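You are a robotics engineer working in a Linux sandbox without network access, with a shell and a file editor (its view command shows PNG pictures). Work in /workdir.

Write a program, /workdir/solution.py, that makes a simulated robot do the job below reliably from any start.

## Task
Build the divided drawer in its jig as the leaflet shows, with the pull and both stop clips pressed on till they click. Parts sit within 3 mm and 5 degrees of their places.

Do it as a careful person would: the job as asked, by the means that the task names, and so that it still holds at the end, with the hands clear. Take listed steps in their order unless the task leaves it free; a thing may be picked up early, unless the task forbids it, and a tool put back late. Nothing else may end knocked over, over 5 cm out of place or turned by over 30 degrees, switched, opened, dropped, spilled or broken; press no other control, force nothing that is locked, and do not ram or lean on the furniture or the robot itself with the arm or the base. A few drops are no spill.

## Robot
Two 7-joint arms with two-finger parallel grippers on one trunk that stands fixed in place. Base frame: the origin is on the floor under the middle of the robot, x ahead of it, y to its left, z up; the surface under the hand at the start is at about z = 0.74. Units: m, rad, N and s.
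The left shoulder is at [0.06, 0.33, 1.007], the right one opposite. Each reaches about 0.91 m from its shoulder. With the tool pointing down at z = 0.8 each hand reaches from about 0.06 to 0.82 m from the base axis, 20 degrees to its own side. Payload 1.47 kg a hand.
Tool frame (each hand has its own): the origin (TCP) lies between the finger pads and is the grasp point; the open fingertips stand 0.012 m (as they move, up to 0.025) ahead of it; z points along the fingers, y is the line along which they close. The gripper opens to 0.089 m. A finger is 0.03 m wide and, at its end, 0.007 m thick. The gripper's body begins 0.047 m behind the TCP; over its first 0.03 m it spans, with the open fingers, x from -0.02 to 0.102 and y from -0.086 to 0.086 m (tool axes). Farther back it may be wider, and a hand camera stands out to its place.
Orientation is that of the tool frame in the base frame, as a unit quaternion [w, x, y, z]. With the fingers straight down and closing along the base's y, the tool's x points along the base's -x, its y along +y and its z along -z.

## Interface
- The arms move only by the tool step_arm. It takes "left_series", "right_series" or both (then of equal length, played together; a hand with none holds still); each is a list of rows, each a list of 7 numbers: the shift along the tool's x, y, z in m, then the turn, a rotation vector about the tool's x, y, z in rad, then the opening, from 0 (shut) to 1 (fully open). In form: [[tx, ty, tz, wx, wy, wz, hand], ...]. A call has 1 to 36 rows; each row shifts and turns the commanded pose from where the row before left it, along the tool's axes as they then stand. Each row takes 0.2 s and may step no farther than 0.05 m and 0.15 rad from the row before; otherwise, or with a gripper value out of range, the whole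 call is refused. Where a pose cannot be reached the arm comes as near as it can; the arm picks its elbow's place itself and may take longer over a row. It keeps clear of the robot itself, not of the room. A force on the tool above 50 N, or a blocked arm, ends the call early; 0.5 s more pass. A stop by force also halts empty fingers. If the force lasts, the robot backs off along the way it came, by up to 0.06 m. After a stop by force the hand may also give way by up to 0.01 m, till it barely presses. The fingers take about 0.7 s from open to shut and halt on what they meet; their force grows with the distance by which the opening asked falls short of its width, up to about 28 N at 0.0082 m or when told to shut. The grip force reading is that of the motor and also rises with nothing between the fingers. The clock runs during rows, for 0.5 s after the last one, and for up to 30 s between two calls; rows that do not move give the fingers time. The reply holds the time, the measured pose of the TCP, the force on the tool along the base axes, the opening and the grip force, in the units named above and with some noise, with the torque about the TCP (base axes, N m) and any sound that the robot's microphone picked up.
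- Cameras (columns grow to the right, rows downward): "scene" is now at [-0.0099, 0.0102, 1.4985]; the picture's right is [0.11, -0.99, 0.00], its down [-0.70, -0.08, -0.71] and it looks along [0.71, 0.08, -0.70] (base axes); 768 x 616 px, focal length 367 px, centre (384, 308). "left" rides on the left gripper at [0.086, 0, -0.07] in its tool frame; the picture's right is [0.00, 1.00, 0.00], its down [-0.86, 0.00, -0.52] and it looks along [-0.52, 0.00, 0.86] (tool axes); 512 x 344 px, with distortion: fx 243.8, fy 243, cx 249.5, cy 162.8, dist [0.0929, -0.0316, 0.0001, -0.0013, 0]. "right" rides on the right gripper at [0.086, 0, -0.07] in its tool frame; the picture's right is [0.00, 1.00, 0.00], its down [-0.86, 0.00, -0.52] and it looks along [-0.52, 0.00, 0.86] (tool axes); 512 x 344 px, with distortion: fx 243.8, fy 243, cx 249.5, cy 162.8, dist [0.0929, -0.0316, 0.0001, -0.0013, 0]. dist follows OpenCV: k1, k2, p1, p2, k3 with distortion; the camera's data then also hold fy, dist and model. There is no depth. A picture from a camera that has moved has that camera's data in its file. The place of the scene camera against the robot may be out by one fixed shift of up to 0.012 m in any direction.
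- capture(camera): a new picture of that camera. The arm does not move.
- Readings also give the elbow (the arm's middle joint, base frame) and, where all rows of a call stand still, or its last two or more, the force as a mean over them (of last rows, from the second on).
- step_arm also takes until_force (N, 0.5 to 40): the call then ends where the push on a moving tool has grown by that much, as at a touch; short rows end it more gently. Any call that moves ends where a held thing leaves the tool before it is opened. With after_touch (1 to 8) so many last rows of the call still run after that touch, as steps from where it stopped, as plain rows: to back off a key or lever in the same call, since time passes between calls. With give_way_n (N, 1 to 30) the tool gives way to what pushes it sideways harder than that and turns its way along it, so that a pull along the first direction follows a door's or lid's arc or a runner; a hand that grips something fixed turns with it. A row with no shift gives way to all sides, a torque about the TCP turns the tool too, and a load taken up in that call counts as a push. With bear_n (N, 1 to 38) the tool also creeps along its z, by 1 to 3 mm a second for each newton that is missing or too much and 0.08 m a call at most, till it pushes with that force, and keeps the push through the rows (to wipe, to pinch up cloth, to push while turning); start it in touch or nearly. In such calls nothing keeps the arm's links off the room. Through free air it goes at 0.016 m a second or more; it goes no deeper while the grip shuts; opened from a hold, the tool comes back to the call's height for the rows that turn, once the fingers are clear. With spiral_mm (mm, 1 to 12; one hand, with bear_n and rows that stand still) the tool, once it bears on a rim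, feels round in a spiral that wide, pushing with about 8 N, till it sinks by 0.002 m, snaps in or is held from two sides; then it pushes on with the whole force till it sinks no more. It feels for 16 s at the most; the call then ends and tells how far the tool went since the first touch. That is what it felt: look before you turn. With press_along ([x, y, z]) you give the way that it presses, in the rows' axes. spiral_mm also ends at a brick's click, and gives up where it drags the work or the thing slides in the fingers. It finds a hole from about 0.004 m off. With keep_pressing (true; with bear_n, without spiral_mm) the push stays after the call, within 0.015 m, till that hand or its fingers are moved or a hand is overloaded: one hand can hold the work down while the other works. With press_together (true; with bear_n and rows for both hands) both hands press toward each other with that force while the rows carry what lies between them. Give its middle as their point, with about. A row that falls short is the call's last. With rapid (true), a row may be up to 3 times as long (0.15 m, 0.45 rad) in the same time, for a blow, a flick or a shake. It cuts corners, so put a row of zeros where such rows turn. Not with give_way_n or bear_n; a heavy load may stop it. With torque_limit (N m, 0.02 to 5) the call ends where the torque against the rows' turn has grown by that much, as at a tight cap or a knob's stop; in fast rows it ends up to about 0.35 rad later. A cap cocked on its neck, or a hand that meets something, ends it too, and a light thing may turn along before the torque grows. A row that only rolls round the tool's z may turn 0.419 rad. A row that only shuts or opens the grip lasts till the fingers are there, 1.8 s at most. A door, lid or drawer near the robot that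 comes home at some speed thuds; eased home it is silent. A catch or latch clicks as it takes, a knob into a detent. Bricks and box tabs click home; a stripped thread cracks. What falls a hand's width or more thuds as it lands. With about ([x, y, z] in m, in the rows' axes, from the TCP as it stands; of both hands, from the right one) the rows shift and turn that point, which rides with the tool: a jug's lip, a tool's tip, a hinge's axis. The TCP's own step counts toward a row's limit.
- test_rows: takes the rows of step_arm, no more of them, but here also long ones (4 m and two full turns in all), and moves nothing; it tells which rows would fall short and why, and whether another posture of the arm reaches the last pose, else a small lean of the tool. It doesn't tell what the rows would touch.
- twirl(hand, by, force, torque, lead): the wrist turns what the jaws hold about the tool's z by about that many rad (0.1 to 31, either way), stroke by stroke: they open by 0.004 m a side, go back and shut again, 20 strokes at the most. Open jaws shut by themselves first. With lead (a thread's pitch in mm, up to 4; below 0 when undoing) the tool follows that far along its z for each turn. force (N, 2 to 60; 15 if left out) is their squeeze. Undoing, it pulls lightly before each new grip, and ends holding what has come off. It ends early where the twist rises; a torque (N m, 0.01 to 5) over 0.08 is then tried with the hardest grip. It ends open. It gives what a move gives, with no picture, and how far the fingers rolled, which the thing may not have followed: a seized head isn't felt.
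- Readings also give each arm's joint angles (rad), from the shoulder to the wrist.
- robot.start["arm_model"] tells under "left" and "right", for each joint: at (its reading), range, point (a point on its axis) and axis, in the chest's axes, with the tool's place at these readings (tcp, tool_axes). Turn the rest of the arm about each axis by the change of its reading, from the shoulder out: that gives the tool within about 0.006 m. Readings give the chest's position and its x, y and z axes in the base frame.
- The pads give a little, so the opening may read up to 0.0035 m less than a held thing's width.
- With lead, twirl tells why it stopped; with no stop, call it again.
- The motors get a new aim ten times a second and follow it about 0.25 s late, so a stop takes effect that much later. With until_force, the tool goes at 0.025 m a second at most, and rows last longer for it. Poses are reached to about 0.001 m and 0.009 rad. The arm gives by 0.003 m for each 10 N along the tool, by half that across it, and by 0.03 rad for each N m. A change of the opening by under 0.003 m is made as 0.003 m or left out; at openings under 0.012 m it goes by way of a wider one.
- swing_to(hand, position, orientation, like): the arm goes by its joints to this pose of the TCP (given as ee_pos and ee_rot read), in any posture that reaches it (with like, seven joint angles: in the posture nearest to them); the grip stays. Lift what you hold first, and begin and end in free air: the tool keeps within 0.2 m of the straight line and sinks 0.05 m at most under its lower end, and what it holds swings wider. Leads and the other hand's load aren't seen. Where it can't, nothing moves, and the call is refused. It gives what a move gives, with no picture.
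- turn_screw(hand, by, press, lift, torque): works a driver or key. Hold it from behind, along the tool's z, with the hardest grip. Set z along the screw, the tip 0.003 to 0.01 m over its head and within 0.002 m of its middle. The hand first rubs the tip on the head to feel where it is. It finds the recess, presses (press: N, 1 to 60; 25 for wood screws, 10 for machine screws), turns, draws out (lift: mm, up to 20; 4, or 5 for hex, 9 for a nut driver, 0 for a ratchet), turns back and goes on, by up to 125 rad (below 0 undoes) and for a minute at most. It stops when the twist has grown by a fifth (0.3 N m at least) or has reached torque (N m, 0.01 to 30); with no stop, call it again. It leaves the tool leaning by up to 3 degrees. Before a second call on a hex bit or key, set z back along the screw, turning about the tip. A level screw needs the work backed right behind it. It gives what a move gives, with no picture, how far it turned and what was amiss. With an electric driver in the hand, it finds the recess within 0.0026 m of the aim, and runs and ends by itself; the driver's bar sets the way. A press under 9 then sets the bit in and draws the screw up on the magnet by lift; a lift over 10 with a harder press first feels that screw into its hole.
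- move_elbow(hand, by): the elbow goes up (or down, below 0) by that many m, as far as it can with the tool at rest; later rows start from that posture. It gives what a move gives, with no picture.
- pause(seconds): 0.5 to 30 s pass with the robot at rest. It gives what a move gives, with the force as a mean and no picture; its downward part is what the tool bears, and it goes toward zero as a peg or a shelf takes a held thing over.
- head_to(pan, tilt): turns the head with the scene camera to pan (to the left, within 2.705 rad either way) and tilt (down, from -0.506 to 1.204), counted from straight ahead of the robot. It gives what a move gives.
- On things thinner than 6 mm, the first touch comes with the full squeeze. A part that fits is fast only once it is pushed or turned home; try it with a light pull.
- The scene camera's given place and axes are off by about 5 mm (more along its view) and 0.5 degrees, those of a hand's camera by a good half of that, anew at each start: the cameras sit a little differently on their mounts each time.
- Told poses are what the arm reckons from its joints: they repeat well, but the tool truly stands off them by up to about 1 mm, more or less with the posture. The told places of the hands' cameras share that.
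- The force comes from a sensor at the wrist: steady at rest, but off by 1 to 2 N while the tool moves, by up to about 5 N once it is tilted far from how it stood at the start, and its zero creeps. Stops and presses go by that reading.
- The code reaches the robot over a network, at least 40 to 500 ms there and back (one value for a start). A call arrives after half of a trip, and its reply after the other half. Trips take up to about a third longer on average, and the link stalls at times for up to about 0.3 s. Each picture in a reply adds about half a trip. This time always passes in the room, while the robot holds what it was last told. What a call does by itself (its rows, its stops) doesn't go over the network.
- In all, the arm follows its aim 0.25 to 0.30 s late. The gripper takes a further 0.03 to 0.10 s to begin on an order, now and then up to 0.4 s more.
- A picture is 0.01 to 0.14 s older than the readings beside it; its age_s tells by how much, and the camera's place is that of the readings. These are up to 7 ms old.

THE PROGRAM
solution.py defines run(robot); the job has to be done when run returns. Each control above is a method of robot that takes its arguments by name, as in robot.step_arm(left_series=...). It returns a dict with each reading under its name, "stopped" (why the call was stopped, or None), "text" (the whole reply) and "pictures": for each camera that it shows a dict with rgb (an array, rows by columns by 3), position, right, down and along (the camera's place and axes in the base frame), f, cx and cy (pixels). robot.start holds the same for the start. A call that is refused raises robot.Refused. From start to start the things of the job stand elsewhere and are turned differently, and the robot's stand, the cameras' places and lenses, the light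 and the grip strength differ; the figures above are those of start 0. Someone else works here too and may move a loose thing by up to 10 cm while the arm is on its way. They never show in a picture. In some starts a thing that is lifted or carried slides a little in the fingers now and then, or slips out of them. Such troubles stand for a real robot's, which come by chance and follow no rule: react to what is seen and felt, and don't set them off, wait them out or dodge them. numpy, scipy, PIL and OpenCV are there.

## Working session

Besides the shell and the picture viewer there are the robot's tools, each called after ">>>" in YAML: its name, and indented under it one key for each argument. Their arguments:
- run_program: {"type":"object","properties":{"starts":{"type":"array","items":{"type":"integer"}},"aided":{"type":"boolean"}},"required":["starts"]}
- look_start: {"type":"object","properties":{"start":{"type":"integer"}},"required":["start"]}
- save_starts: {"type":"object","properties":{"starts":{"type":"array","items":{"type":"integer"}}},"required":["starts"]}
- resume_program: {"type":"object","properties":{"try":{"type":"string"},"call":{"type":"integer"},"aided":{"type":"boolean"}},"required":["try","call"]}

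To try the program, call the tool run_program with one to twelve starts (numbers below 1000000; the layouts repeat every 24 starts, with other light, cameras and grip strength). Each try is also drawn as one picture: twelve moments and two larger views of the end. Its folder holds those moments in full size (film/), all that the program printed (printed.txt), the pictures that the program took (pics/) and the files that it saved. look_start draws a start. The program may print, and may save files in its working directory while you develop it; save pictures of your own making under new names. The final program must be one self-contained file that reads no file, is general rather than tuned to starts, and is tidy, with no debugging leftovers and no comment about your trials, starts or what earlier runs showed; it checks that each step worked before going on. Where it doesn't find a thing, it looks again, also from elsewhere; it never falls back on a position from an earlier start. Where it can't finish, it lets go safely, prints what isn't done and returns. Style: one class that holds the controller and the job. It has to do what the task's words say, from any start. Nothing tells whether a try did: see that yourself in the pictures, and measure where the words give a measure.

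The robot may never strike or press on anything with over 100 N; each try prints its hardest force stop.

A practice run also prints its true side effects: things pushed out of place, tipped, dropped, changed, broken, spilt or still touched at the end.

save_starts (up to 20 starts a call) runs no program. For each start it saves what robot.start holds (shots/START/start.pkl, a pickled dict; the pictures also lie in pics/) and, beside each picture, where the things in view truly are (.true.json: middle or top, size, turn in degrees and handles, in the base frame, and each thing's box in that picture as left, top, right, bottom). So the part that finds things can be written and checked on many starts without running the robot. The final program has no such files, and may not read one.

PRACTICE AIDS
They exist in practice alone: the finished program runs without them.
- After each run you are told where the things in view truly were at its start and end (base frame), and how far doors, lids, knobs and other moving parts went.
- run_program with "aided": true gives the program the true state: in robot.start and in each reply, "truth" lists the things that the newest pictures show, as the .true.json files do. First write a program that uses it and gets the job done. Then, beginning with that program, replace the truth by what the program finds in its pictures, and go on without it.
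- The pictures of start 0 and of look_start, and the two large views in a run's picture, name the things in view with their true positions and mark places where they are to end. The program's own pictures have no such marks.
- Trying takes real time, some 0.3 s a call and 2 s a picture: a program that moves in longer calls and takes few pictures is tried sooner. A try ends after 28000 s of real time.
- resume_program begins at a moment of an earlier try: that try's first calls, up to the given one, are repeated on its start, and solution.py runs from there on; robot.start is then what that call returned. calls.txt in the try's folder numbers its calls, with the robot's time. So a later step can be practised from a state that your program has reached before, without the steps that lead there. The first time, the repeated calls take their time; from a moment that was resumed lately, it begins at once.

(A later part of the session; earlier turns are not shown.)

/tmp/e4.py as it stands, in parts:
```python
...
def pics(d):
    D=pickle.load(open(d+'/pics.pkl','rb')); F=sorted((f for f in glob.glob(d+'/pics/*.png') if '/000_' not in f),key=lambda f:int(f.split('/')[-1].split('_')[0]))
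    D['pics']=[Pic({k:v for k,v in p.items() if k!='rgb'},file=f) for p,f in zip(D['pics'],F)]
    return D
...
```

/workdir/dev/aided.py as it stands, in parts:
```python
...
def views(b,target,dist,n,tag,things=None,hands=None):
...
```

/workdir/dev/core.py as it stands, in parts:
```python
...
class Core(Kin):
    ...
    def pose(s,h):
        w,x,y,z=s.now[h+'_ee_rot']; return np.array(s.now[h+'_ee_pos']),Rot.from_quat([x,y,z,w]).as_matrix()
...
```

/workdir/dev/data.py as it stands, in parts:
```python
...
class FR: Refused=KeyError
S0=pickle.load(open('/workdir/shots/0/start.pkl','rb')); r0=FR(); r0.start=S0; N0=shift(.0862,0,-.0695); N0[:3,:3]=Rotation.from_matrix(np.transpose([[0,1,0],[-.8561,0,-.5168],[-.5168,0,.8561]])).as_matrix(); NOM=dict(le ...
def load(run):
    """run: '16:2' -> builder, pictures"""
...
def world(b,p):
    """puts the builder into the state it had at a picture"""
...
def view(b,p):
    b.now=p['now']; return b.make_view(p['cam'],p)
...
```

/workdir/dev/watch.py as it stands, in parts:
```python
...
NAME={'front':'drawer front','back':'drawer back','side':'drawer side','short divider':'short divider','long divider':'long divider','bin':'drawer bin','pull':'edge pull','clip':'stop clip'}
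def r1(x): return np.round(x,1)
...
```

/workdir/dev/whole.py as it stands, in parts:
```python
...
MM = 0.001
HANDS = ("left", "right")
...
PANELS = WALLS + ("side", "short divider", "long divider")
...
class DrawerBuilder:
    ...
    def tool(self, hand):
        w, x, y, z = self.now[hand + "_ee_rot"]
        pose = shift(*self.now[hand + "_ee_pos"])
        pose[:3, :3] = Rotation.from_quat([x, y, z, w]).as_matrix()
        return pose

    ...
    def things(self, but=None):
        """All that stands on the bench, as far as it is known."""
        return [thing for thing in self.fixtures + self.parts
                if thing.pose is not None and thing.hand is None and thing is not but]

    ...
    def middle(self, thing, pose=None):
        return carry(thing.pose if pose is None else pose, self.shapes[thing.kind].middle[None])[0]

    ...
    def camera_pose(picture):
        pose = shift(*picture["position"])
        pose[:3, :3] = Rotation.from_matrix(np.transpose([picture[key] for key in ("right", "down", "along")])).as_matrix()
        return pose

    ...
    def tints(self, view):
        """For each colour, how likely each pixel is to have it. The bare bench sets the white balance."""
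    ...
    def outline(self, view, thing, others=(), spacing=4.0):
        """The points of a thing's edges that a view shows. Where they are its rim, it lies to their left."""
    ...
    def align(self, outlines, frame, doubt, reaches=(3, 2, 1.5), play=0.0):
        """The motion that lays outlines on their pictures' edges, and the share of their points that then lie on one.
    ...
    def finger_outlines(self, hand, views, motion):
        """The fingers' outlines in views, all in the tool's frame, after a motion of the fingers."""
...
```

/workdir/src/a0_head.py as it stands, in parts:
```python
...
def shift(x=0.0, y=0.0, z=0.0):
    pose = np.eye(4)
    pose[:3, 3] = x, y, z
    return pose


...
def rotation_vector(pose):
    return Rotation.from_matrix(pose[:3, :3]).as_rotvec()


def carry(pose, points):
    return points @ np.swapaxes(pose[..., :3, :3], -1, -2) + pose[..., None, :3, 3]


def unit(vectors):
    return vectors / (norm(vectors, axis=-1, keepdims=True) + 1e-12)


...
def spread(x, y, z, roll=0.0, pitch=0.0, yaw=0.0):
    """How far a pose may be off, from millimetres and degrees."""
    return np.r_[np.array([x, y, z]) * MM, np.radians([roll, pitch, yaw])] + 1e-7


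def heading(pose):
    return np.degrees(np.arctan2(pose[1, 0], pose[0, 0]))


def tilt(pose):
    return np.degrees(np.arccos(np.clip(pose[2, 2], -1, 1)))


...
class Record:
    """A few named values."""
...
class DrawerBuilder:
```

```bash
cd /workdir; for s in 210 211 212 213 214 215; do echo "== $s"; python3 dev/lg.py runs/024_start$s/log.txt | sed 's/ | LOOK s[0-9.]* err \[[^]]*\]//g; s/ | REMEASURE[^|]*//g' | grep -v "^#[0-9]* [a-z ]* [LR][-0-9a-z]*\( \.\)\? ok \(rm \)\?$" | cut -c1-420; done
```

```text
== 210

SURVEY jig [660.4 -118.6 740] -0.1 t273 
#149 front L0 . . ok F:question | id p47 [648 -300 750] y87 t119 
#364 near long divider L10 | HELD slide [-0.3 0 2] [-0 -2.5 0] err [-0.2 -0.6 2.4] tilt 0 ok 
#393 green bin R40>40w50@-132,243 
#482 blue bin R45>45w50@-64,-462 
#570 left clip R0>0w24@-121,-208 tilt119>119>119 | id p119 [540 -328 750] y0 t119 
#602 left clip R59>-40w24@-98,-220 tilt119>20>0 | id p125 [550 -338 754] y90 t0 
#685 right clip R10>10w32@-122,-242 tilt119>119>119 | id p137 [540 -358 750] y89 t119 
#714 right clip R-39>55w24@-109,-260 tilt119>25>0 | id p143 [546 -369 754] y29 t0 
#743 right clip R10 . | SEATED right clip score 1.63 mis 0.47 truth-est [-0.2 -2.2 0] yaw -90.0 tilt 0 t1615 ok ok ok | SEATED right side score 0.77 mis 0.27 truth-est [-0.1 -1.4 -0.2] yaw 180.0 tilt 0 t1650 ok ok ok ok ok ok ok ok ok | SEATED right clip score 1.48 mis 0.75 truth-est [-0.2 -2.2 0] yaw -90.0 tilt 0 t1650 | BUILT t1650
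== 211

SURVEY jig [711.3 -20.3 740] -0.1 t259 
#111 back L30s18 . . | SEATED back score 1.41 mis 0.16 truth-est [-2.3 0.4 -0] yaw -90.0 tilt 0 t385 
#168 front L0 . . | HELD slide [0 -0 0] [-0 -1 0] err [ 0.5 -0.1 1.2] tilt 0 ok 
#283 right side R0 | HELD slide [-0 0 6.5] [-0 -0.5 0] err [-0. 0.1 0. ] tilt 0 ok 
#435 green bin R30>30w4@-126,220 
#461 green bin L20 | SB green bin slipped out of the fingers | #474 stopped in row 1 (left hand): the held thing left the tool; the comman | id p92 [587 198 762] y94 t0 ok ok ok | SEATED right side score 0.74 mis 0.43 truth-est [-1.1 -0.7 -0.2] yaw 180.0 tilt 0 t980 ok ok ok ok 
#534 yellow bin R20 | LOOK s-0.30 err None | SB yellow bin is not where it was | id p108 [692 -489 762] y-66 t0 
#552 yellow bin R20 | HELD slide [-1.4 -0 3.8] [-0 1.5 0] err [ 0.5 -0.3 -0.7] tilt 3 ok 
#579 blue bin R55>55w50@-81,-458 
#667 left clip R59>-40w24@-111,-241 tilt119>20>0 | id p135 [590 -256 754] y60 t0 
#745 right clip R-39>55w24@-133,-379 tilt119>25>0 | id p147 [585 -410 754] y-150 t0 
#778 right clip R20 . ok ok ok ok | SEATED right side score 0.72 mis 0.13 truth-est [-1.1 0.3 -0.2] yaw 180.0 tilt 0 t1623 ok ok ok ok ok ok ok ok ok | SEATED right clip score 1.58 mis 0.96 truth-est [-1.1 -0.6 -0] yaw 90.0 tilt 0 t1623 | BUILT t1623
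== 212

SURVEY jig [561.1 30.9 740] 0.1 t284 
#260 left short divider L0 | HELD slide [0 0 2.5] [0 0 0] err [ 0.9 -0.6 0.4] tilt 0 ok 
#287 far long divider L0 | #303 stopped in row 5 (left hand): the held thing left the tool; the comman | SB far long divider slipped out of the fingers | id p74 [559 330 766] y180 t88 ok ok ok ok ok ok 
#332 near long divider L0>0w8@-130,-280 
#356 far long divider PASS left lean2 w42 off29>-42 
#464 green bin R10 | HELD slide [-0.4 0 2.5] [0 0 -0] err [ 1.3 -0.3 0.3] tilt 0 ok 
#590 left clip R0>0w24@89,-438 tilt119>119>119 | id p131 [652 -411 750] y30 t119 
#622 left clip R-34>65w24@90,-464 tilt119>20>0 | id p137 [652 -418 754] y-180 t0 
#691 right clip R54>-40w24@-111,-501 tilt119>25>0 | id p149 [441 -464 754] y60 t0 
#721 right clip R0 . . ok ok ok ok | SEATED right side score 0.67 mis 0.19 truth-est [-0.2 -0.9 -0.2] yaw -180.0 tilt 0 t1796 ok ok ok ok | SEATED green bin score 2.48 mis 0.94 truth-est [0.8 0.3 0.3] yaw 90.0 tilt 0 t1796 ok | SEATED blue bin score 2.52 mis 0.90 truth-est [0.6 0.7 0.3] yaw 90.0 tilt 0 t1796 ok ok ok | BUILT t1796
== 213
| ID? green bin p15 s1.69 [827 -281 762] y-109 t0 err [ 48. -39. 0.] t0 | ID? left clip p27 s1.34 [747 -200 748] y-105 t99 err [ 0. -1. 3.] t99 
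SURVEY jig [661.2 -19.8 740] -0.1 t272 
S left clip at [747 -200 748] yaw -104.7 tilt 98.6 | truth-est [0.1 -0.6 2.6] yaw -105.0 tilt 99 F:question 
#123 back L45o32 . . ok 
#329 far long divider L10 | HELD slide [0 -0 0] [-0 0 0] err [0.5 4.3 0. ] tilt 0 | HELD slide [-0 0 0] [0 -4.5 -0] err [ 0.6 2.8 -0.2] tilt 1 ok 
#387 near long divider L0 | HELD slide [0 -0 2] [-0 -1 -0] err [0.4 4.2 1.3] tilt 0 ok 
#511 pull R0>0w50@-120,-220 
#582 left clip R41>44w27@98,-241 tilt99>119>119 | id p117 [778 -249 750] y90 t119 
#615 left clip R-39>55w24@98,-251 tilt119>25>0 | id p123 [765 -258 754] y150 t0 
#693 right clip R59>-40w24@-140,-411 tilt119>20>0 | id p135 [533 -424 754] y-61 t0 
#727 right clip R10 . ok ok ok ok | SEATED right side score 0.79 mis 0.28 truth-est [-1 -0.2 -0.2] yaw 180.0 tilt 0 t1523 ok ok ok ok ok ok ok ok ok ok | BUILT t1523
== 214

SURVEY jig [460.5 29.1 740] -0.2 t314 
#106 back L0 . . ok 
#322 near long divider L0 | HELD slide [0 -0 1.5] [-0 -1 -0] err [ 0.2 -0.1 2.3] tilt 0 ok 
#475 left clip L59>-40w24@-191,11 tilt119>20>0 | id p110 [275 49 754] y151 t0 
#510 left clip L20 . . | HELD slide [-0.8 -0 2.4] [0 -2.5 -0] err [2. 0.1 2.8] tilt 3 | HELD slide [-1 -0 2.3] [0 -3 -0] err [2.5 0.2 6.6] tilt 5 | SB left clip does not sit right | id p121 [555 119 815] y90 t0 
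#674 right clip R-34>65w24@-42,-506 tilt119>20>0 | id p133 [418 -490 754] y0 t0 
#702 right clip R0 . ok ok ok ok | SEATED right side score 0.67 mis 0.30 truth-est [-0 0.9 -0.2] yaw 180.0 tilt 0 t1776 ok ok ok ok ok ok ok ok | SEATED left clip score 1.74 mis 0.57 truth-est [-0.8 2.2 0] yaw 91.0 tilt 0 t1776 ok | BUILT t1776
== 215

SURVEY jig [608.9 -71 740] -0.0 t288 
#144 front L0 . . ok 
#232 right side R0 . . ok 
#278 right short divider R0 . | SEATED right short divider score 1.77 mis 0.22 truth-est [2.2 0.5 0.3] yaw 0.0 tilt 0 t648 
#307 left short divider L0 . | SEATED left short divider score 1.53 mis 0.18 truth-est [2.1 0.5 0.3] yaw 0.0 tilt 0 t697 
#363 near long divider L0 . | HELD slide [-0 -0 -0] [-0 8 0] err [0.3 1.5 0.9] tilt 8 ok 
#412 green bin R10 . | SEATED green bin score 2.10 mis 0.31 truth-est [2.9 2.3 0.3] yaw -90.0 tilt 0 t916 
#474 blue bin R10>10w50@-131,-231 
#494 blue bin R0 . | SEATED blue bin score 1.85 mis 0.18 truth-est [3 0.7 0.3] yaw 90.0 tilt 0 t1074 
#576 left clip L-34>65w24@-204,-40 tilt119>20>0 | id p115 [419 -111 754] y89 t0 
#659 right clip R59>-40w24@-91,-411 tilt119>20>0 | id p127 [508 -477 754] y61 t0 
#688 right clip R0 . ok ok ok ok | SEATED right side score 0.66 mis 0.35 truth-est [1.2 1 -0.2] yaw -180.0 tilt 0 t1508 ok ok ok ok | SEATED green bin score 2.54 mis 0.94 truth-est [2.9 2.3 0.3] yaw -90.0 tilt 0 t1508 ok | SEATED blue bin score 2.64 mis 0.71 truth-est [3 0.7 0.3] yaw 90.0 tilt 0 t1508 ok ok ok | BUILT t1508
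```

View /workdir/runs/024_start212/film.png

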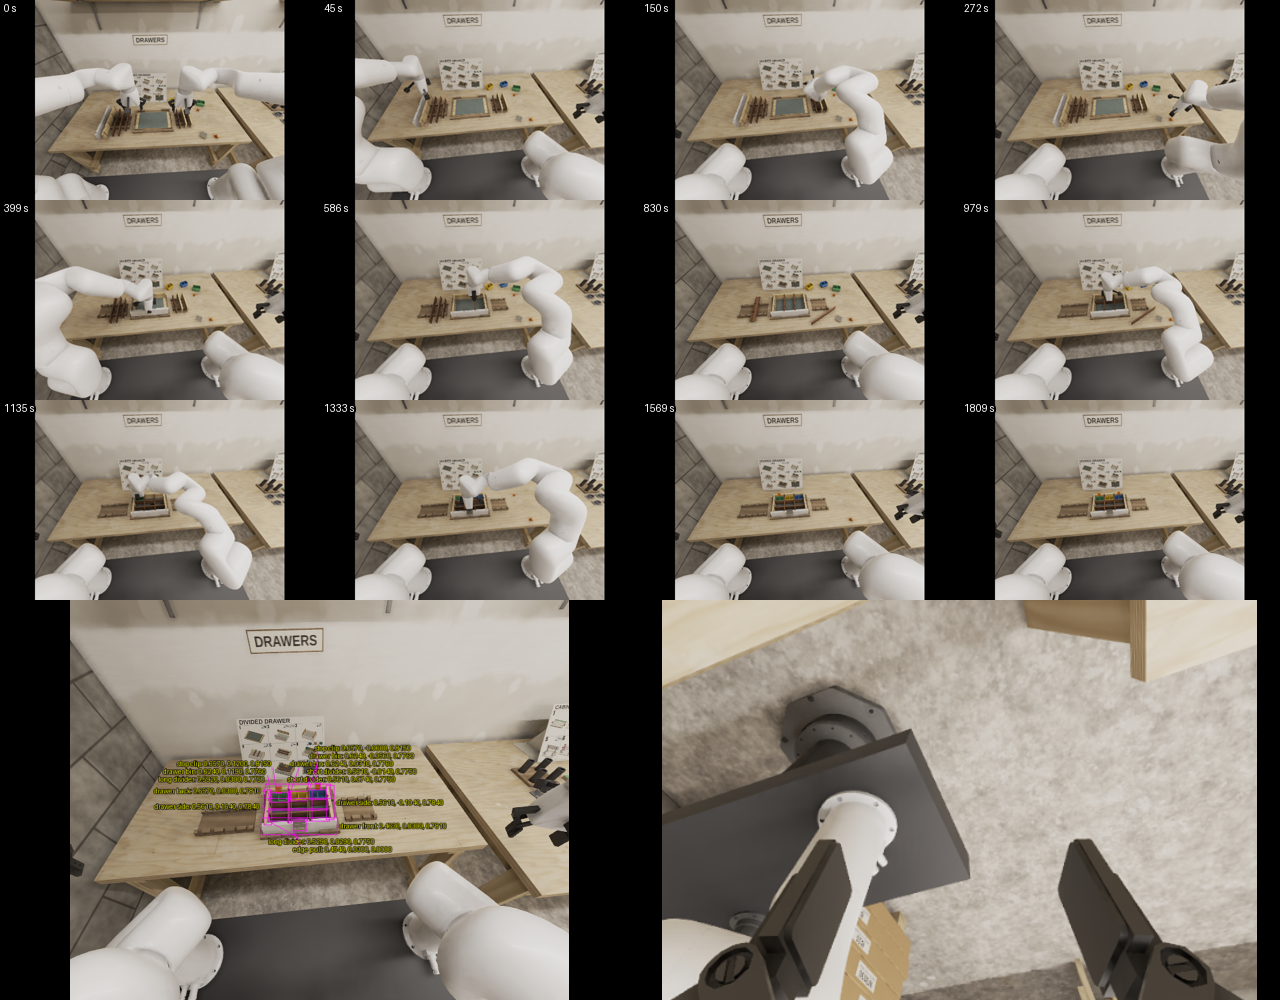

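```bash
cd /workdir; python3 - <<'EOF'
import re,glob
for f in sorted(glob.glob('runs/02[34]_start*/log.txt')):
    L=open(f).read().split('\n'); J=[l for l in L if l.startswith('SURVEY')][0]
    print(f[5:17],J[:34]); cur=None
    for l in L:
        if l.startswith('MOVE'):
            cur={'m':l[5:]} if ' bin ' in l and '>' not in l else None
        elif cur is not None:
            e=re.search(r'truth-est (\[[^]]*\])',l)
            if l.startswith('LOOK') and e: cur['look']=e.group(1); cur['yaw']=re.search(r'yaw (\S+)',l).group(1)
            if l.startswith('HELD') and e: cur['held']=e.group(1)
            if 'SEATED' in l and e:
                print('   %-18s yaw %-7s look %-18s held %-18s seated %s mis %s'%(cur['m'],cur.get('yaw'),cur.get('look'),cur.get('held'),e.group(1),re.search(r'mis (\S+)',l).group(1))); cur=None
EOF
```

```text
023_start201 SURVEY jig [709.4 -69.7 740. ] -0.
   green bin R40      yaw 84.0    look [ 0.7 -0.1  0. ]   held [ 1.  -0.1  0.3]   seated [2.2 0.1 0.3] mis 0.64
   yellow bin R20     yaw 175.0   look [ 0.5 -1.8  0. ]   held [ 1.2 -0.   0.4]   seated [2.4 0.8 0.3] mis 0.55
   blue bin R10       yaw -90.5   look [ 1.  -0.5  0. ]   held [ 1.8 -0.2  0.6]   seated [ 1.5 -0.5  0.3] mis 0.28
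023_start204 SURVEY jig [660.2 -20.3 740. ] -0.
   green bin L20      yaw 59.1    look [ 2.   2.8 -0. ]   held [ 0.4  0.4 -0.5]   seated [ 1.5 -0.3  0.3] mis 0.47
   yellow bin R10     yaw -124.5  look [ 1.8  0.3 -0. ]   held [ 0.7 -0.2 -0. ]   seated [1.6 0.4 0.3] mis 0.32
   blue bin R0        yaw 40.8    look [ 1.7 -1.1  0. ]   held [1.4 0.4 0.3]      seated [1.8 0.1 0.3] mis 0.26
023_start206 SURVEY jig [459.3  29.9 740. ] -0.
   green bin R0       yaw -74.5   look [-1.7 -0.2  0. ]   held [-1.6 -0.3 -0.3]   seated [-1.6 -0.5  0.3] mis 0.63
   yellow bin R0      yaw 111.3   look [2.9 1.2 0. ]      held None               seated [ 0.7 -0.8  0. ] mis 0.43
   yellow bin R0      yaw -69.8   look [ 3.1  1.1 -0. ]   held [ 2.7  0.5 -0.2]   seated [1.5 1.2 0.3] mis 0.65
   blue bin R0        yaw 144.2   look [ 0.7 -0.1 -0. ]   held [ 0.8 -0.   1.1]   seated [ 0.5 -0.1  0.3] mis 0.23
023_start207 SURVEY jig [710.4  80.1 740. ] -0.
   green bin L10      yaw -119.9  look [ 0.7 -2.3  0. ]   held [2.1 0.4 0. ]      seated [1.4 0.3 0.3] mis 0.26
   yellow bin L20     yaw 60.1    look [ 0.4 -2.3  0. ]   held [2.1 0.5 0.5]      seated [ 1.4 -1.   0.3] mis 0.39
   blue bin R20       yaw -59.4   look [ 0.8  0.7 -0. ]   held [0.3 0.1 0.5]      seated [ 1.5 -0.3  0.3] mis 0.44
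023_start208 SURVEY jig [661.6  79.7 740. ] 0.0
   green bin R40      yaw -95.2   look [-1.   0.5  0. ]   held [-1.2 -0.1 -0.8]   seated [-1.7  0.6  0.3] mis 0.34
   yellow bin R20     yaw -81.7   look [ 0.1  1.1 -0. ]   held [-0.4 -0.   0.3]   seated [0.2 1.3 0.3] mis 0.30
   blue bin R20       yaw 98.1    look [-0.2  0.7 -0. ]   held [-0.2  0.7  0.2]   seated [0.2 1.  0.3] mis 0.27
023_start209 SURVEY jig [ 661.3 -118.3  740. ] 
   green bin R20      yaw 112.2   look [ 0.7 -0.8  0. ]   held [ 1.  -0.3  0. ]   seated [ 0.6 -0.5  0.3] mis 0.55
   yellow bin R0      yaw -42.5   look [ 1.  -0.9 -0. ]   held [ 1.  -0.6  0.2]   seated [ 0.5 -0.8  0.3] mis 0.20
   blue bin R0        yaw -63.2   look [ 1.1 -0.2 -0. ]   held [ 1.7 -0.5  0.2]   seated [ 0.4 -0.1  0.3] mis 0.36
024_start210 SURVEY jig [ 660.4 -118.6  740. ] 
   green bin R10      yaw 119.8   look [ 1.6  0.  -0. ]   held [1.5 0.8 0.4]      seated [1.1 0.  0.3] mis 0.25
   yellow bin R40     yaw 176.5   look [0.1 0.  0. ]      held [0.2 0.1 0.7]      seated [0.4 0.7 0.3] mis 0.53
   blue bin R0        yaw 59.5    look [ 2.1 -0.6  0. ]   held [1.8 0.3 0.6]      seated [1.6 0.4 0.3] mis 0.53
024_start211 SURVEY jig [711.3 -20.3 740. ] -0.
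   green bin L20      yaw -90.2   look [-0.1  1.   0. ]   held None               seated [-1.3  0.4 -0. ] mis 0.41
   green bin L20      yaw 93.7    look [0.3 1.  0. ]      held [-0.3  0.5  0.4]   seated [ 0.4 -0.3  0.3] mis 0.43
   yellow bin R20     yaw -65.6   look [0.4 1.  0. ]      held [ 0.5 -0.3 -0.7]   seated [0.5 0.4 0.3] mis 0.62
   blue bin R10       yaw -120.1  look [ 0.2  0.4 -0. ]   held [-0.   0.4  0.8]   seated [0.7 1.1 0.3] mis 0.44
024_start212 SURVEY jig [561.1  30.9 740. ] 0.1
   green bin R10      yaw 72.6    look [ 0.7 -0.4  0. ]   held [ 1.3 -0.3  0.3]   seated [0.8 0.3 0.3] mis 0.48
   yellow bin R10     yaw -53.0   look [ 1.   0.5 -0. ]   held [ 0.8 -0.4  0.3]   seated [ 0.7 -1.   0.3] mis 0.26
   blue bin R20       yaw 109.4   look [1.5 0.4 0. ]      held [ 1.2 -0.5 -0.1]   seated [ 0.6 -0.3  0.3] mis 0.46
024_start213 SURVEY jig [661.2 -19.8 740. ] -0.
   green bin R40      yaw 73.6    look [ 0.5 -1.   0. ]   held [-0.1 -0.5 -0.4]   seated [-0.5  0.1  0.3] mis 0.30
   yellow bin R10     yaw -9.6    look [-0.8 -0.4  0. ]   held [ 1.4 -0.5  0.1]   seated [ 0.6 -0.2  0.3] mis 0.58
   blue bin R0        yaw -116.2  look [-0.2 -0.6 -0. ]   held [ 0.2 -0.7  0.6]   seated [0.8 0.5 0.3] mis 0.23
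024_start214 SURVEY jig [460.5  29.1 740. ] -0.
   green bin R0       yaw 121.2   look [ 1.7  1.2 -0. ]   held [ 2.4  0.3 -0.2]   seated [1.  0.4 0.3] mis 0.19
   yellow bin R0      yaw 109.0   look [1.3 1.4 0. ]      held [2.1 0.1 0.3]      seated [1.3 0.1 0.3] mis 0.42
   blue bin R0        yaw 168.0   look [0.4 1.4 0. ]      held [-1.9  0.2 -0.5]   seated [-0.4 -0.2  0.3] mis 0.18
024_start215 SURVEY jig [608.9 -71.  740. ] -0.
   green bin R10      yaw -64.9   look [ 2.4  1.9 -0. ]   held [ 2.2 -0.2  0.7]   seated [2.9 2.3 0.3] mis 0.31
   yellow bin R0      yaw -165.1  look [ 1.5 -1.4  0. ]   held [1.2 0.8 0.3]      seated [1.9 1.  0.3] mis 0.44
   blue bin R0        yaw -120.2  look [2.  0.2 0. ]      held [2.1 0.5 0.2]      seated [3.  0.7 0.3] mis 0.18
```

```bash
cd /workdir/dev; cat > bias.py <<'EOF'
"""dev only: error of the grip estimate in the tool's level frame, from the truth at the grasp"""
from data import *
from watch import NAME
R=[]
for run in sys.argv[2:]:
    a,st=run.split(':'); D=pickle.load(open(f'/workdir/runs/{int(a):03d}_start{st}/pics.pkl','rb')); P=D['pics']
    r=FR(); r.start=dict(D['start']); r.start['pictures']=S0['pictures']; b=DrawerBuilder(r); first=None
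    for i,p in enumerate(P):
        tag=p['tag'].split(' <')[0]
        if not tag.startswith(('note_held','look_at_held')): continue
        if tag.startswith('look') and not first: continue
        first=tag.startswith('note')
        T=b.camera_pose(p)@inv(N0); world(b,p); part=next(q for q in b.parts if q.name==tag.split(':')[1]); c=b.middle(part,T@part.grip)
        L=[t for t in p['truth'] or () if t['name']==NAME[part.kind]]
        if not L: continue
        t=min(L,key=lambda t:norm(t['centre']-c)); e=(t['centre']-c)*1e3
        if abs(e).max()>6 or abs(e[2])>2: continue
        v=unit(T[:3,1]*[1,1,0]); u=np.cross(v,[0,0,1])
        R.append((run,p['cam'],part.kind,first,e@u,e@v,e[2],np.degrees(np.arcsin(T[:3,2]@u)),u[0],e[0],e[1]))
pickle.dump(R,open(sys.argv[1],'wb'))
EOF
python3 bias.py /tmp/r0.pkl 23:201 23:204 23:206 23:207 23:208 23:209 24:210 24:211 24:212 24:213 24:214 24:215 20:38 20:39 20:40 20:41 20:46; python3 -c "
import pickle,numpy as np
np.set_printoptions(precision=2,suppress=True)
R=pickle.load(open('/tmp/r0.pkl','rb'))
for first in (True,False):
  print('note' if first else 'held')
  for k in sorted({r[2] for r in R}):
    A=np.array([r[4:] for r in R if r[2]==k and r[3]==first]); print(' %-14s'%k,len(A),'mean',A.mean(0),'sd',A.std(0)[:3])
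for run in sorted({r[0] for r in R}):
  print(run,*['%s %s %s'%(h,np.mean([r[4] for r in R if r[0]==run and r[1]==h and r[3]]).round(1),np.std([r[4] for r in R if r[0]==run and r[1]==h and r[3]]).round(1)) for h in('left','right')])
"
```

```text
note
 back           18 mean [  0.04   0.23   0.15 -27.36  -0.94  -0.13  -0.12] sd [1.63 1.26 0.24]
 bin            60 mean [ -0.8   -0.04   0.26 -10.3   -0.68   0.56  -0.01] sd [1.28 0.63 0.27]
 clip           34 mean [ -0.39   0.04   0.26 -12.35  -0.59   0.21  -0.08] sd [1.38 0.72 0.39]
 front          20 mean [ 0.95  0.12  0.04 -0.09 -0.25 -0.61 -0.61] sd [1.63 1.18 0.25]
 long divider   37 mean [ 1.12  0.13  0.17 -7.82 -0.86 -1.22 -0.19] sd [2.1  0.96 0.21]
 pull           17 mean [-0.68  0.04  0.3  -4.07 -0.34  0.09 -0.52] sd [0.91 0.55 0.37]
 short divider  34 mean [-0.12  0.31  0.23 -2.64 -0.59  0.13 -0.26] sd [1.43 0.87 0.18]
 side           36 mean [-0.35  0.09  0.71 -7.73 -0.43  0.43  0.07] sd [1.45 0.59 0.23]
held
 back           14 mean [ -0.84   0.22   0.1  -29.61  -0.    -0.3   -0.53] sd [1.23 0.73 0.49]
 bin            47 mean [ -0.9    0.09   0.37 -12.07  -0.7    0.71  -0.1 ] sd [1.21 0.65 0.41]
 clip           32 mean [ -0.51   0.14   0.23 -13.14  -0.87   0.42  -0.07] sd [1.34 0.68 0.52]
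 front          16 mean [ 0.55  0.28  0.15 -0.01  0.   -0.24 -0.34] sd [1.49 0.78 0.46]
 long divider   32 mean [ 0.62  0.22  0.15 -8.41  0.   -0.22  0.62] sd [2.19 0.75 0.49]
 pull           16 mean [-0.97  0.06  0.24 -4.45  0.   -0.06 -0.97] sd [0.84 0.33 0.33]
 short divider  33 mean [-0.11  0.33  0.2  -2.71 -0.58  0.13 -0.34] sd [1.45 0.88 0.49]
 side           33 mean [-0.49  0.09  0.13 -7.23 -0.09  0.02 -0.05] sd [1.09 0.65 0.51]
20:38 left 1.5 1.6 right -0.4 0.7
20:39 left 1.4 0.9 right 0.2 0.5
20:40 left -1.2 1.5 right -1.2 0.7
20:41 left 1.3 1.6 right -1.0 0.7
20:46 left 2.1 1.1 right 0.2 0.7
23:201 left -0.2 0.8 right -1.4 0.4
23:204 left 1.1 1.4 right -1.1 0.4
23:206 left -0.3 1.2 right -1.6 1.5
23:207 left -1.3 1.0 right -0.7 0.3
23:208 left 3.2 1.3 right 1.0 1.1
23:209 left 1.5 1.0 right 0.2 0.9
24:210 left -0.3 0.5 right -1.3 0.9
24:211 left 1.3 0.9 right 0.4 0.6
24:212 left -0.8 1.0 right -1.1 0.3
24:213 left 3.0 2.1 right -0.1 0.5
24:214 left -0.4 1.3 right -1.4 1.0
24:215 left -2.5 0.5 right -2.2 0.5
```

```bash
cd /workdir/dev; cat > cal.py <<'EOF'
"""dev only: replays the survey's calibration and scores it on the later looks"""
from data import *
from watch import NAME
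import importlib
def own(v): return Record(pose=inv(v.tool)@v.pose,lens=v.lens,image=v.image,tints=v.tints,free=True,maps={})
def into(o,image=None):
    v=o.view; I=inv(v.tool); w=own(v)
    if image is not None: w.image=image
    return Record(view=w,points=carry(I,o.points),along=o.along@I[:3,:3].T)
def remount(b,h,views,motion):
    camera=inv(views[0].tool)@views[0].pose; change=inv(camera)@inv(motion)@camera
    b.mounts[h]=b.mounts[h]@change
    for v in views: v.pose=v.pose@change
def hue(v): return 128+600*v.tones[...,[0,0,0]]
def refine(b,V,mode):
    felt=Record(kind='felt',colour='felt',pose=b.jig.pose); panels=[p for p in b.parts if p.kind in PANELS]
    for it in range(mode.get('n',3)):
        for h in HANDS:
            F,G,K=V[h]
            O=b.finger_outlines(h,F+G,np.eye(4))[-mode.get('nf',4):]+[into(b.outline(v,felt,(),2),hue(v) if mode.get('hue',1) else None) for v in F]
            if mode.get('racks'):
                for v in K:
                    T=b.things(); os_=[b.outline(v,p,T,3) for p in panels]
                    O.append(into(Record(view=v,points=np.vstack([o.points for o in os_]),along=np.vstack([o.along for o in os_]))))
            m,_=b.align(O,np.eye(4),spread(3,3,3,.3,.3,.3),(3,2,1.5),mode.get('play',1)*MM); remount(b,h,F+G+K,m)
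        hues=[Record(**{**vars(v),'image':hue(v)}) for h in HANDS for v in V[h][0]]
        felt.pose=b.align([b.outline(v,felt,(),2) for v in hues],felt.pose,spread(3,3,0,0,0,.5),(4,4,3),MM)[0]@felt.pose
        if mode.get('racks'):
            for p in panels:
                p.pose=b.align([b.outline(v,p,b.things(),3) for h in HANDS for v in V[h][2]],shift(*b.middle(p)),spread(3,3,0,0,0,.5),(2,1.5),MM)[0]@p.pose
    return felt.pose
def score(b,P,mounts):
    out=[]; prev=None
    for i,p in enumerate(P):
        tag=p['tag'].split(' <')[0]
        if not tag.startswith('approach'): prev=None; continue
        world(b,p); b.mounts=dict(mounts); part=next(q for q in b.parts if q.name==tag.split(':')[1])
        if 'v' not in p: p['v']=view(b,p); p['v'].tones=None; p['v'].tints={part.colour:p['v'].tints[part.colour]}
        v=p['v']; v.pose=b.camera_pose(p)@mounts[p['cam']]
        if prev is None: prev=v; continue
        if tilt(part.pose)>1: prev=None; continue
        T=b.things(but=part); views=[prev,v]; prev=None
        for play,d in((0,spread(3,3,0,0,0,1)),(MM,spread(1,1,0,0,0,1))):
            part.pose=b.align([b.outline(w,part,T,2) for w in views],shift(*b.middle(part)),d,(4,3,2) if not play else (2,1.5),play)[0]@part.pose
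        c=b.middle(part); L=[t for t in p['truth'] or () if t['name']==NAME[part.kind]]
        if not L: continue
        t=min(L,key=lambda t:norm(t['centre']-c)); e=(t['centre']-c)*1e3; y=unit(v.tool[:3,1]*[1,1,0])
        if abs(e).max()<9: out.append((p['cam'],part.kind,e@np.cross(y,[0,0,1]),e@y))
    return out
MODES=eval(os.environ.get('MODES','[None,{}]'))
if __name__=='__main__':
  R={}
  for run in sys.argv[2:]:
    b,P=load(run); S=[p for p in P if 'survey' in p['tag'] and 'examine' not in p['tag'] and p['cam'] in HANDS]
    last=next(p for p in P if p['tag'].startswith('glance < review')); bot=np.mean([t['centre'] for p in P[:40] for t in p['truth'] or () if t['name']=='drawer bottom'],0)
    for k,mode in enumerate(MODES):
        world(b,last); b.mounts=dict(last['mounts']); V={}
        for h in HANDS:
            H=[p for p in S if p['cam']==h]; j=[i for i,p in enumerate(H) if p['tag'].startswith('survey')]
            W=[view(b,p) for p in H]; V[h]=W[:j[0]],W[j[0]:j[-1]+1],W[j[-1]+1:]
        J=refine(b,V,mode) if mode is not None else b.jig.pose; M=dict(b.mounts); del V,W
        E=score(b,P,M); R[run,k]=E,(bot-J[:3,3])[:2]*1e3,heading(J)
        print(run,k,'jig',R[run,k][1].round(1),'%.2f'%heading(J),*['| %s %s %s u%.1f±%.1f v%.1f'%(h[0],(M[h][:3,3]*1e3).round(1),np.degrees(rotation_vector(M[h])).round(2),np.mean([e[2] for e in E if e[0]==h]),np.std([e[2] for e in E if e[0]==h]),np.mean([e[3] for e in E if e[0]==h])) for h in HANDS],flush=True)
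  pickle.dump(R,open(sys.argv[1],'wb'))
EOF
cat > cal.sh <<'EOF'
cd /workdir/dev; export OMP_NUM_THREADS=1 OPENBLAS_NUM_THREADS=1
python3 cal.py /tmp/r0.pkl 23:201 23:204 23:206 23:207 23:208 23:209 20:38 20:39 > /tmp/h0.txt 2>&1 &
python3 cal.py /tmp/r1.pkl 24:210 24:211 24:212 24:213 24:214 24:215 20:40 20:46 > /tmp/h1.txt 2>&1; wait
python3 -c "
import pickle,numpy as np
np.set_printoptions(precision=2,suppress=True)
R={**pickle.load(open('/tmp/r0.pkl','rb')),**pickle.load(open('/tmp/r1.pkl','rb'))}
for k in sorted({k for _,k in R}):
    E=[e for (r,j),v in R.items() if j==k for e in v[0]]; J=np.array([[*v[1],v[2]] for (r,j),v in R.items() if j==k])
    print(k,'jig mean',J.mean(0),'rms',np.sqrt((J**2).mean(0)),*['| %s mean %s rms %s'%(h,np.mean([e[2:] for e in E if e[0]==h],0),np.sqrt(np.mean([np.square(e[2:]) for e in E if e[0]==h],0))) for h in('left','right')])
"
EOF
time MODES='[None,{},dict(racks=1),dict(hue=0)]' sh cal.sh; head -16 /tmp/h0.txt | cut -c1-200
```

```text
0 jig mean [-0.41 -0.07 -0.04] rms [1.06 0.74 0.09] | left mean [0.56 0.14] rms [1.59 1.67] | right mean [-0.56  0.11] rms [1.01 0.74]
1 jig mean [-0.7   0.14 -0.05] rms [1.29 0.63 0.09] | left mean [ 0.22 -0.  ] rms [0.99 0.99] | right mean [-0.5   0.11] rms [0.87 0.64]
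2 jig mean [-0.56  0.15 -0.06] rms [1.29 0.61 0.1 ] | left mean [ 0.25 -0.08] rms [0.92 1.  ] | right mean [-0.46  0.07] rms [0.76 0.62]
3 jig mean [-0.36  0.08 -0.06] rms [1.04 0.55 0.13] | left mean [0.37 0.04] rms [1.14 0.99] | right mean [-0.49  0.04] rms [0.77 0.63]
23:201 0 jig [ 0.6 -0.3] -0.09 | l [ 3.8 -2.2  6.7] [0.02 0.25 0.1 ] u-0.2±0.7 v1.5 | r [ 1.8  0.5 -2.8] [ 0.06  0.04 -0.  ] u-0.9±0.5 v0.2
23:201 1 jig [-0.8  0.4] -0.08 | l [ 4.7 -1.5  6.2] [ 0.32  0.31 -0.02] u-0.1±0.8 v0.4 | r [ 2.   0.2 -3.1] [ 0.12 -0.05 -0.01] u-0.4±0.6 v0.2
23:201 2 jig [0.9 0.2] -0.12 | l [ 4.9 -2.2  6.1] [0.01 0.24 0.08] u-0.2±0.7 v0.4 | r [ 1.9  0.  -3.2] [-0.07  0.01  0.03] u-0.7±0.5 v0.2
23:201 3 jig [0.8 0.2] -0.14 | l [ 4.9 -2.3  6.7] [0.05 0.24 0.06] u-0.1±0.8 v0.4 | r [ 2.1 -0.1 -3. ] [-0.01  0.    0.06] u-0.5±0.5 v-0.0
23:204 0 jig [-0.2  0.3] -0.07 | l [-1.6  3.4  1.6] [ 0.11  0.06 -0.14] u0.8±1.1 v-2.3 | r [-1.8 -0.2  1.8] [ 0.04 -0.04 -0.22] u-0.8±0.4 v-0.7
23:204 1 jig [-0.5  0.3] -0.10 | l [-2.9  3.2  1.4] [-0.09  0.01 -0.22] u0.0±0.6 v-0.8 | r [-3.2  0.6  1.3] [ 0.4   0.29 -0.08] u-0.8±0.3 v-0.3
23:204 2 jig [-0.5  0.3] -0.11 | l [-2.5  3.4  1.4] [-0.03 -0.09 -0.2 ] u0.1±0.7 v-1.0 | r [-3.1  0.5  1.1] [ 0.34  0.22 -0.1 ] u-0.7±0.3 v-0.3
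23:204 3 jig [-0.5  0.2] -0.07 | l [-3.   2.6  1.9] [-0.19  0.07 -0.21] u0.4±0.7 v-0.9 | r [-2.7 -0.3  1.9] [ 0.1   0.12 -0.18] u-0.6±0.4 v-0.4
23:206 0 jig [0.7 0.1] -0.02 | l [-0.7  0.3 -2.4] [ 0.06  0.05 -0.1 ] u0.1±0.8 v0.8 | r [ 0.  -3.4 -1.3] [0.16 0.02 0.11] u-1.4±0.8 v0.2
23:206 1 jig [ 1.5 -0.2] 0.07 | l [ 0.  -0.5 -3.2] [-0.2   0.04  0.03] u0.1±0.7 v0.2 | r [-0.1 -4.  -2.4] [ 0.15  0.15 -0.06] u-0.6±0.8 v-0.0
23:206 2 jig [ 1.5 -0.1] 0.08 | l [ 0.4 -0.3 -3.4] [-0.15 -0.07 -0.06] u0.0±0.7 v0.1 | r [-0.3 -4.1 -2.8] [ 0.07  0.18 -0.05] u-0.6±0.7 v0.0
23:206 3 jig [ 1.4 -0.2] 0.01 | l [ 0.6 -0.7 -2.7] [-0.19 -0.18  0.02] u0.3±0.6 v0.1 | r [-0.4 -3.8 -1.9] [0.22 0.27 0.01] u-0.7±0.8 v-0.1
23:207 0 jig [-0.4 -0.1] -0.03 | l [-0.2  2.   5.6] [ 0.09 -0.02 -0.07] u-0.7±0.7 v1.9 | r [-0.8 -0.6  4.8] [-0.04 -0.27 -0.05] u-0.8±0.3 v0.2
23:207 1 jig [-0.8 -0.3] -0.04 | l [ 0.1 -0.1  5.8] [-0.56  0.06 -0.01] u-0.8±0.7 v1.4 | r [-0.7 -0.4  4.7] [ 0.07 -0.28 -0.  ] u-0.7±0.3 v0.1
23:207 2 jig [-0.9 -0.3] -0.09 | l [0.7 1.3 5.4] [ 0.07 -0.07 -0.08] u-0.1±0.7 v1.1 | r [-0.6 -0.7  4.4] [-0.01 -0.27  0.01] u-0.5±0.2 v-0.1
23:207 3 jig [-0.3 -0.1] -0.19 | l [1.  1.2 5.8] [-0.07 -0.24  0.03] u-0.4±0.7 v1.3 | r [-0.4 -0.9  5.2] [-0.16 -0.36  0.08] u-0.8±0.3 v0.0
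real	2m19.285s
user	4m23.063s
sys	0m1.716s
```

```bash
cd /workdir/dev; time MODES='[dict(racks=1,hue=0),dict(racks=1,hue=0,play=.5),dict(racks=1,hue=0,n=6),dict(racks=1,hue=1,play=.5,n=5),dict(racks=1,hue=0,nf=2),dict(racks=1,hue=0,play=2)]' sh cal.sh; cat /tmp/h0.txt /tmp/h1.txt | awk '$2==1' | cut -c1-200
```

```text
0 jig mean [-0.49  0.09 -0.06] rms [1.19 0.56 0.12] | left mean [ 0.36 -0.03] rms [1.02 0.99] | right mean [-0.44 -0.01] rms [0.73 0.62]
1 jig mean [-0.5   0.08 -0.05] rms [1.19 0.56 0.12] | left mean [ 0.35 -0.02] rms [1.02 0.98] | right mean [-0.42 -0.01] rms [0.71 0.61]
2 jig mean [-0.49  0.09 -0.07] rms [1.18 0.55 0.15] | left mean [ 0.35 -0.04] rms [1.03 0.99] | right mean [-0.44 -0.01] rms [0.73 0.61]
3 jig mean [-0.52  0.13 -0.06] rms [1.24 0.6  0.1 ] | left mean [ 0.26 -0.05] rms [0.91 1.  ] | right mean [-0.48  0.06] rms [0.77 0.62]
4 jig mean [-0.47  0.1  -0.06] rms [1.11 0.56 0.12] | left mean [ 0.34 -0.08] rms [1. 1.] | right mean [-0.35 -0.03] rms [0.68 0.63]
5 jig mean [-0.49  0.09 -0.06] rms [1.18 0.56 0.12] | left mean [ 0.35 -0.03] rms [1.02 0.99] | right mean [-0.43 -0.01] rms [0.72 0.62]
23:201 1 jig [0.8 0.1] -0.13 | l [ 4.9 -2.1  6.4] [0.05 0.22 0.06] u-0.2±0.7 v0.4 | r [ 2.  -0.  -3.3] [0.   0.05 0.06] u-0.5±0.5 v-0.0
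23:204 1 jig [-0.5  0.2] -0.10 | l [-2.8  2.9  1.9] [-0.12  0.01 -0.21] u0.5±0.9 v-0.9 | r [-2.6 -0.3  1.5] [ 0.12  0.11 -0.16] u-0.5±0.4 v-0.4
23:206 1 jig [ 1.5 -0.2] 0.08 | l [ 0.5 -0.3 -3. ] [-0.13 -0.1  -0.04] u0.1±0.7 v0.0 | r [-0.6 -3.8 -2.2] [ 0.22  0.28 -0.05] u-0.7±0.8 v0.1
23:207 1 jig [-0.9 -0.2] -0.15 | l [0.9 1.3 5.6] [ 0.07 -0.13 -0.01] u-0.1±0.8 v1.1 | r [-0.4 -1.   4.7] [-0.09 -0.29  0.05] u-0.5±0.3 v-0.1
23:208 1 jig [-1.7  0.4] -0.07 | l [ 0.1  2.5 -5. ] [-0.12  0.21  0.18] u1.0±0.9 v-0.3 | r [-0.1  3.4 -0.7] [ 0.03 -0.02  0.16] u0.4±0.7 v-0.1
23:209 1 jig [-1.1 -1.1] 0.10 | l [ 0.8 -1.6  2.5] [ 0.36 -0.21  0.09] u1.0±0.9 v1.3 | r [-0.5 -0.2 -1.7] [ 0.01  0.12 -0.22] u-0.2±0.5 v0.6
20:38 1 jig [-1.9 -0.1] -0.10 | l [-0.9  1.4 -4.7] [0.21 0.24 0.17] u0.8±1.1 v0.2 | r [ 1.9 -2.9 -3.4] [-0.07 -0.15  0.14] u-0.5±0.3 v-0.2
20:39 1 jig [-1.3  0.8] -0.09 | l [-0.1  1.1  1.9] [ 0.19 -0.18 -0.03] u0.9±0.8 v-1.0 | r [-0.5  2.1 -4.8] [-0.43 -0.03  0.1 ] u-0.4±0.3 v-0.1
24:210 1 jig [-1.  -0.3] -0.15 | l [ 2.1 -1.5 -1.5] [0.08 0.29 0.19] u0.1±0.4 v0.5 | r [2.2 0.6 0. ] [ 0.13  0.1  -0.19] u-0.7±0.6 v0.0
24:211 1 jig [-1.4  0.3] -0.17 | l [ 0.9  0.3 -1.4] [0.57 0.16 0.08] u0.3±0.7 v-0.9 | r [0.3 0.7 2.3] [-0.14 -0.13  0.48] u-0.0±0.4 v-0.4
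24:212 1 jig [-1.3 -0.9] 0.00 | l [ 0.6  1.4 -4.9] [ 0.04  0.09 -0.02] u0.1±0.5 v0.4 | r [-0.5  0.5 -4.3] [ 0.03 -0.14  0.02] u-0.3±0.3 v0.2
24:213 1 jig [-1.4  0.3] -0.11 | l [ 2.6 -1.4 -6.9] [-0.15 -0.09 -0.16] u0.9±0.9 v0.0 | r [2.7 0.3 4.3] [-0.15  0.03  0.22] u-0.3±0.3 v0.3
24:214 1 jig [-0.4  0.8] -0.21 | l [ 2.2 -0.  -3.7] [-0.23  0.49  0.02] u-0.1±0.8 v0.0 | r [ 1.2 -0.5 -0.1] [ 0.02 -0.12  0.11] u-0.6±0.6 v-0.1
24:215 1 jig [0.7 0.9] 0.04 | l [-2.2  1.1  4.2] [ 0.04 -0.24  0.06] u-0.9±0.5 v0.3 | r [-0.7  1.6 -5.9] [-0.    0.    0.16] u-1.0±0.4 v-0.8
20:40 1 jig [ 1.3 -0.2] 0.17 | l [ 1.1 -3.4 -5.8] [ 0.09 -0.32 -0.4 ] u0.0±1.1 v0.4 | r [ 0.3  1.7 -8.3] [0.11 0.07 0.07] u-0.6±0.6 v0.3
20:46 1 jig [0.6 0.5] 0.02 | l [2.4 3.4 0.4] [-0.03  0.26  0.04] u0.9±0.8 v-0.9 | r [-2.7 -1.6 -2.2] [-0.11  0.2   0.05] u-0.3±0.6 v0.4
real	4m49.782s
user	9m18.904s
sys	0m2.919s
```

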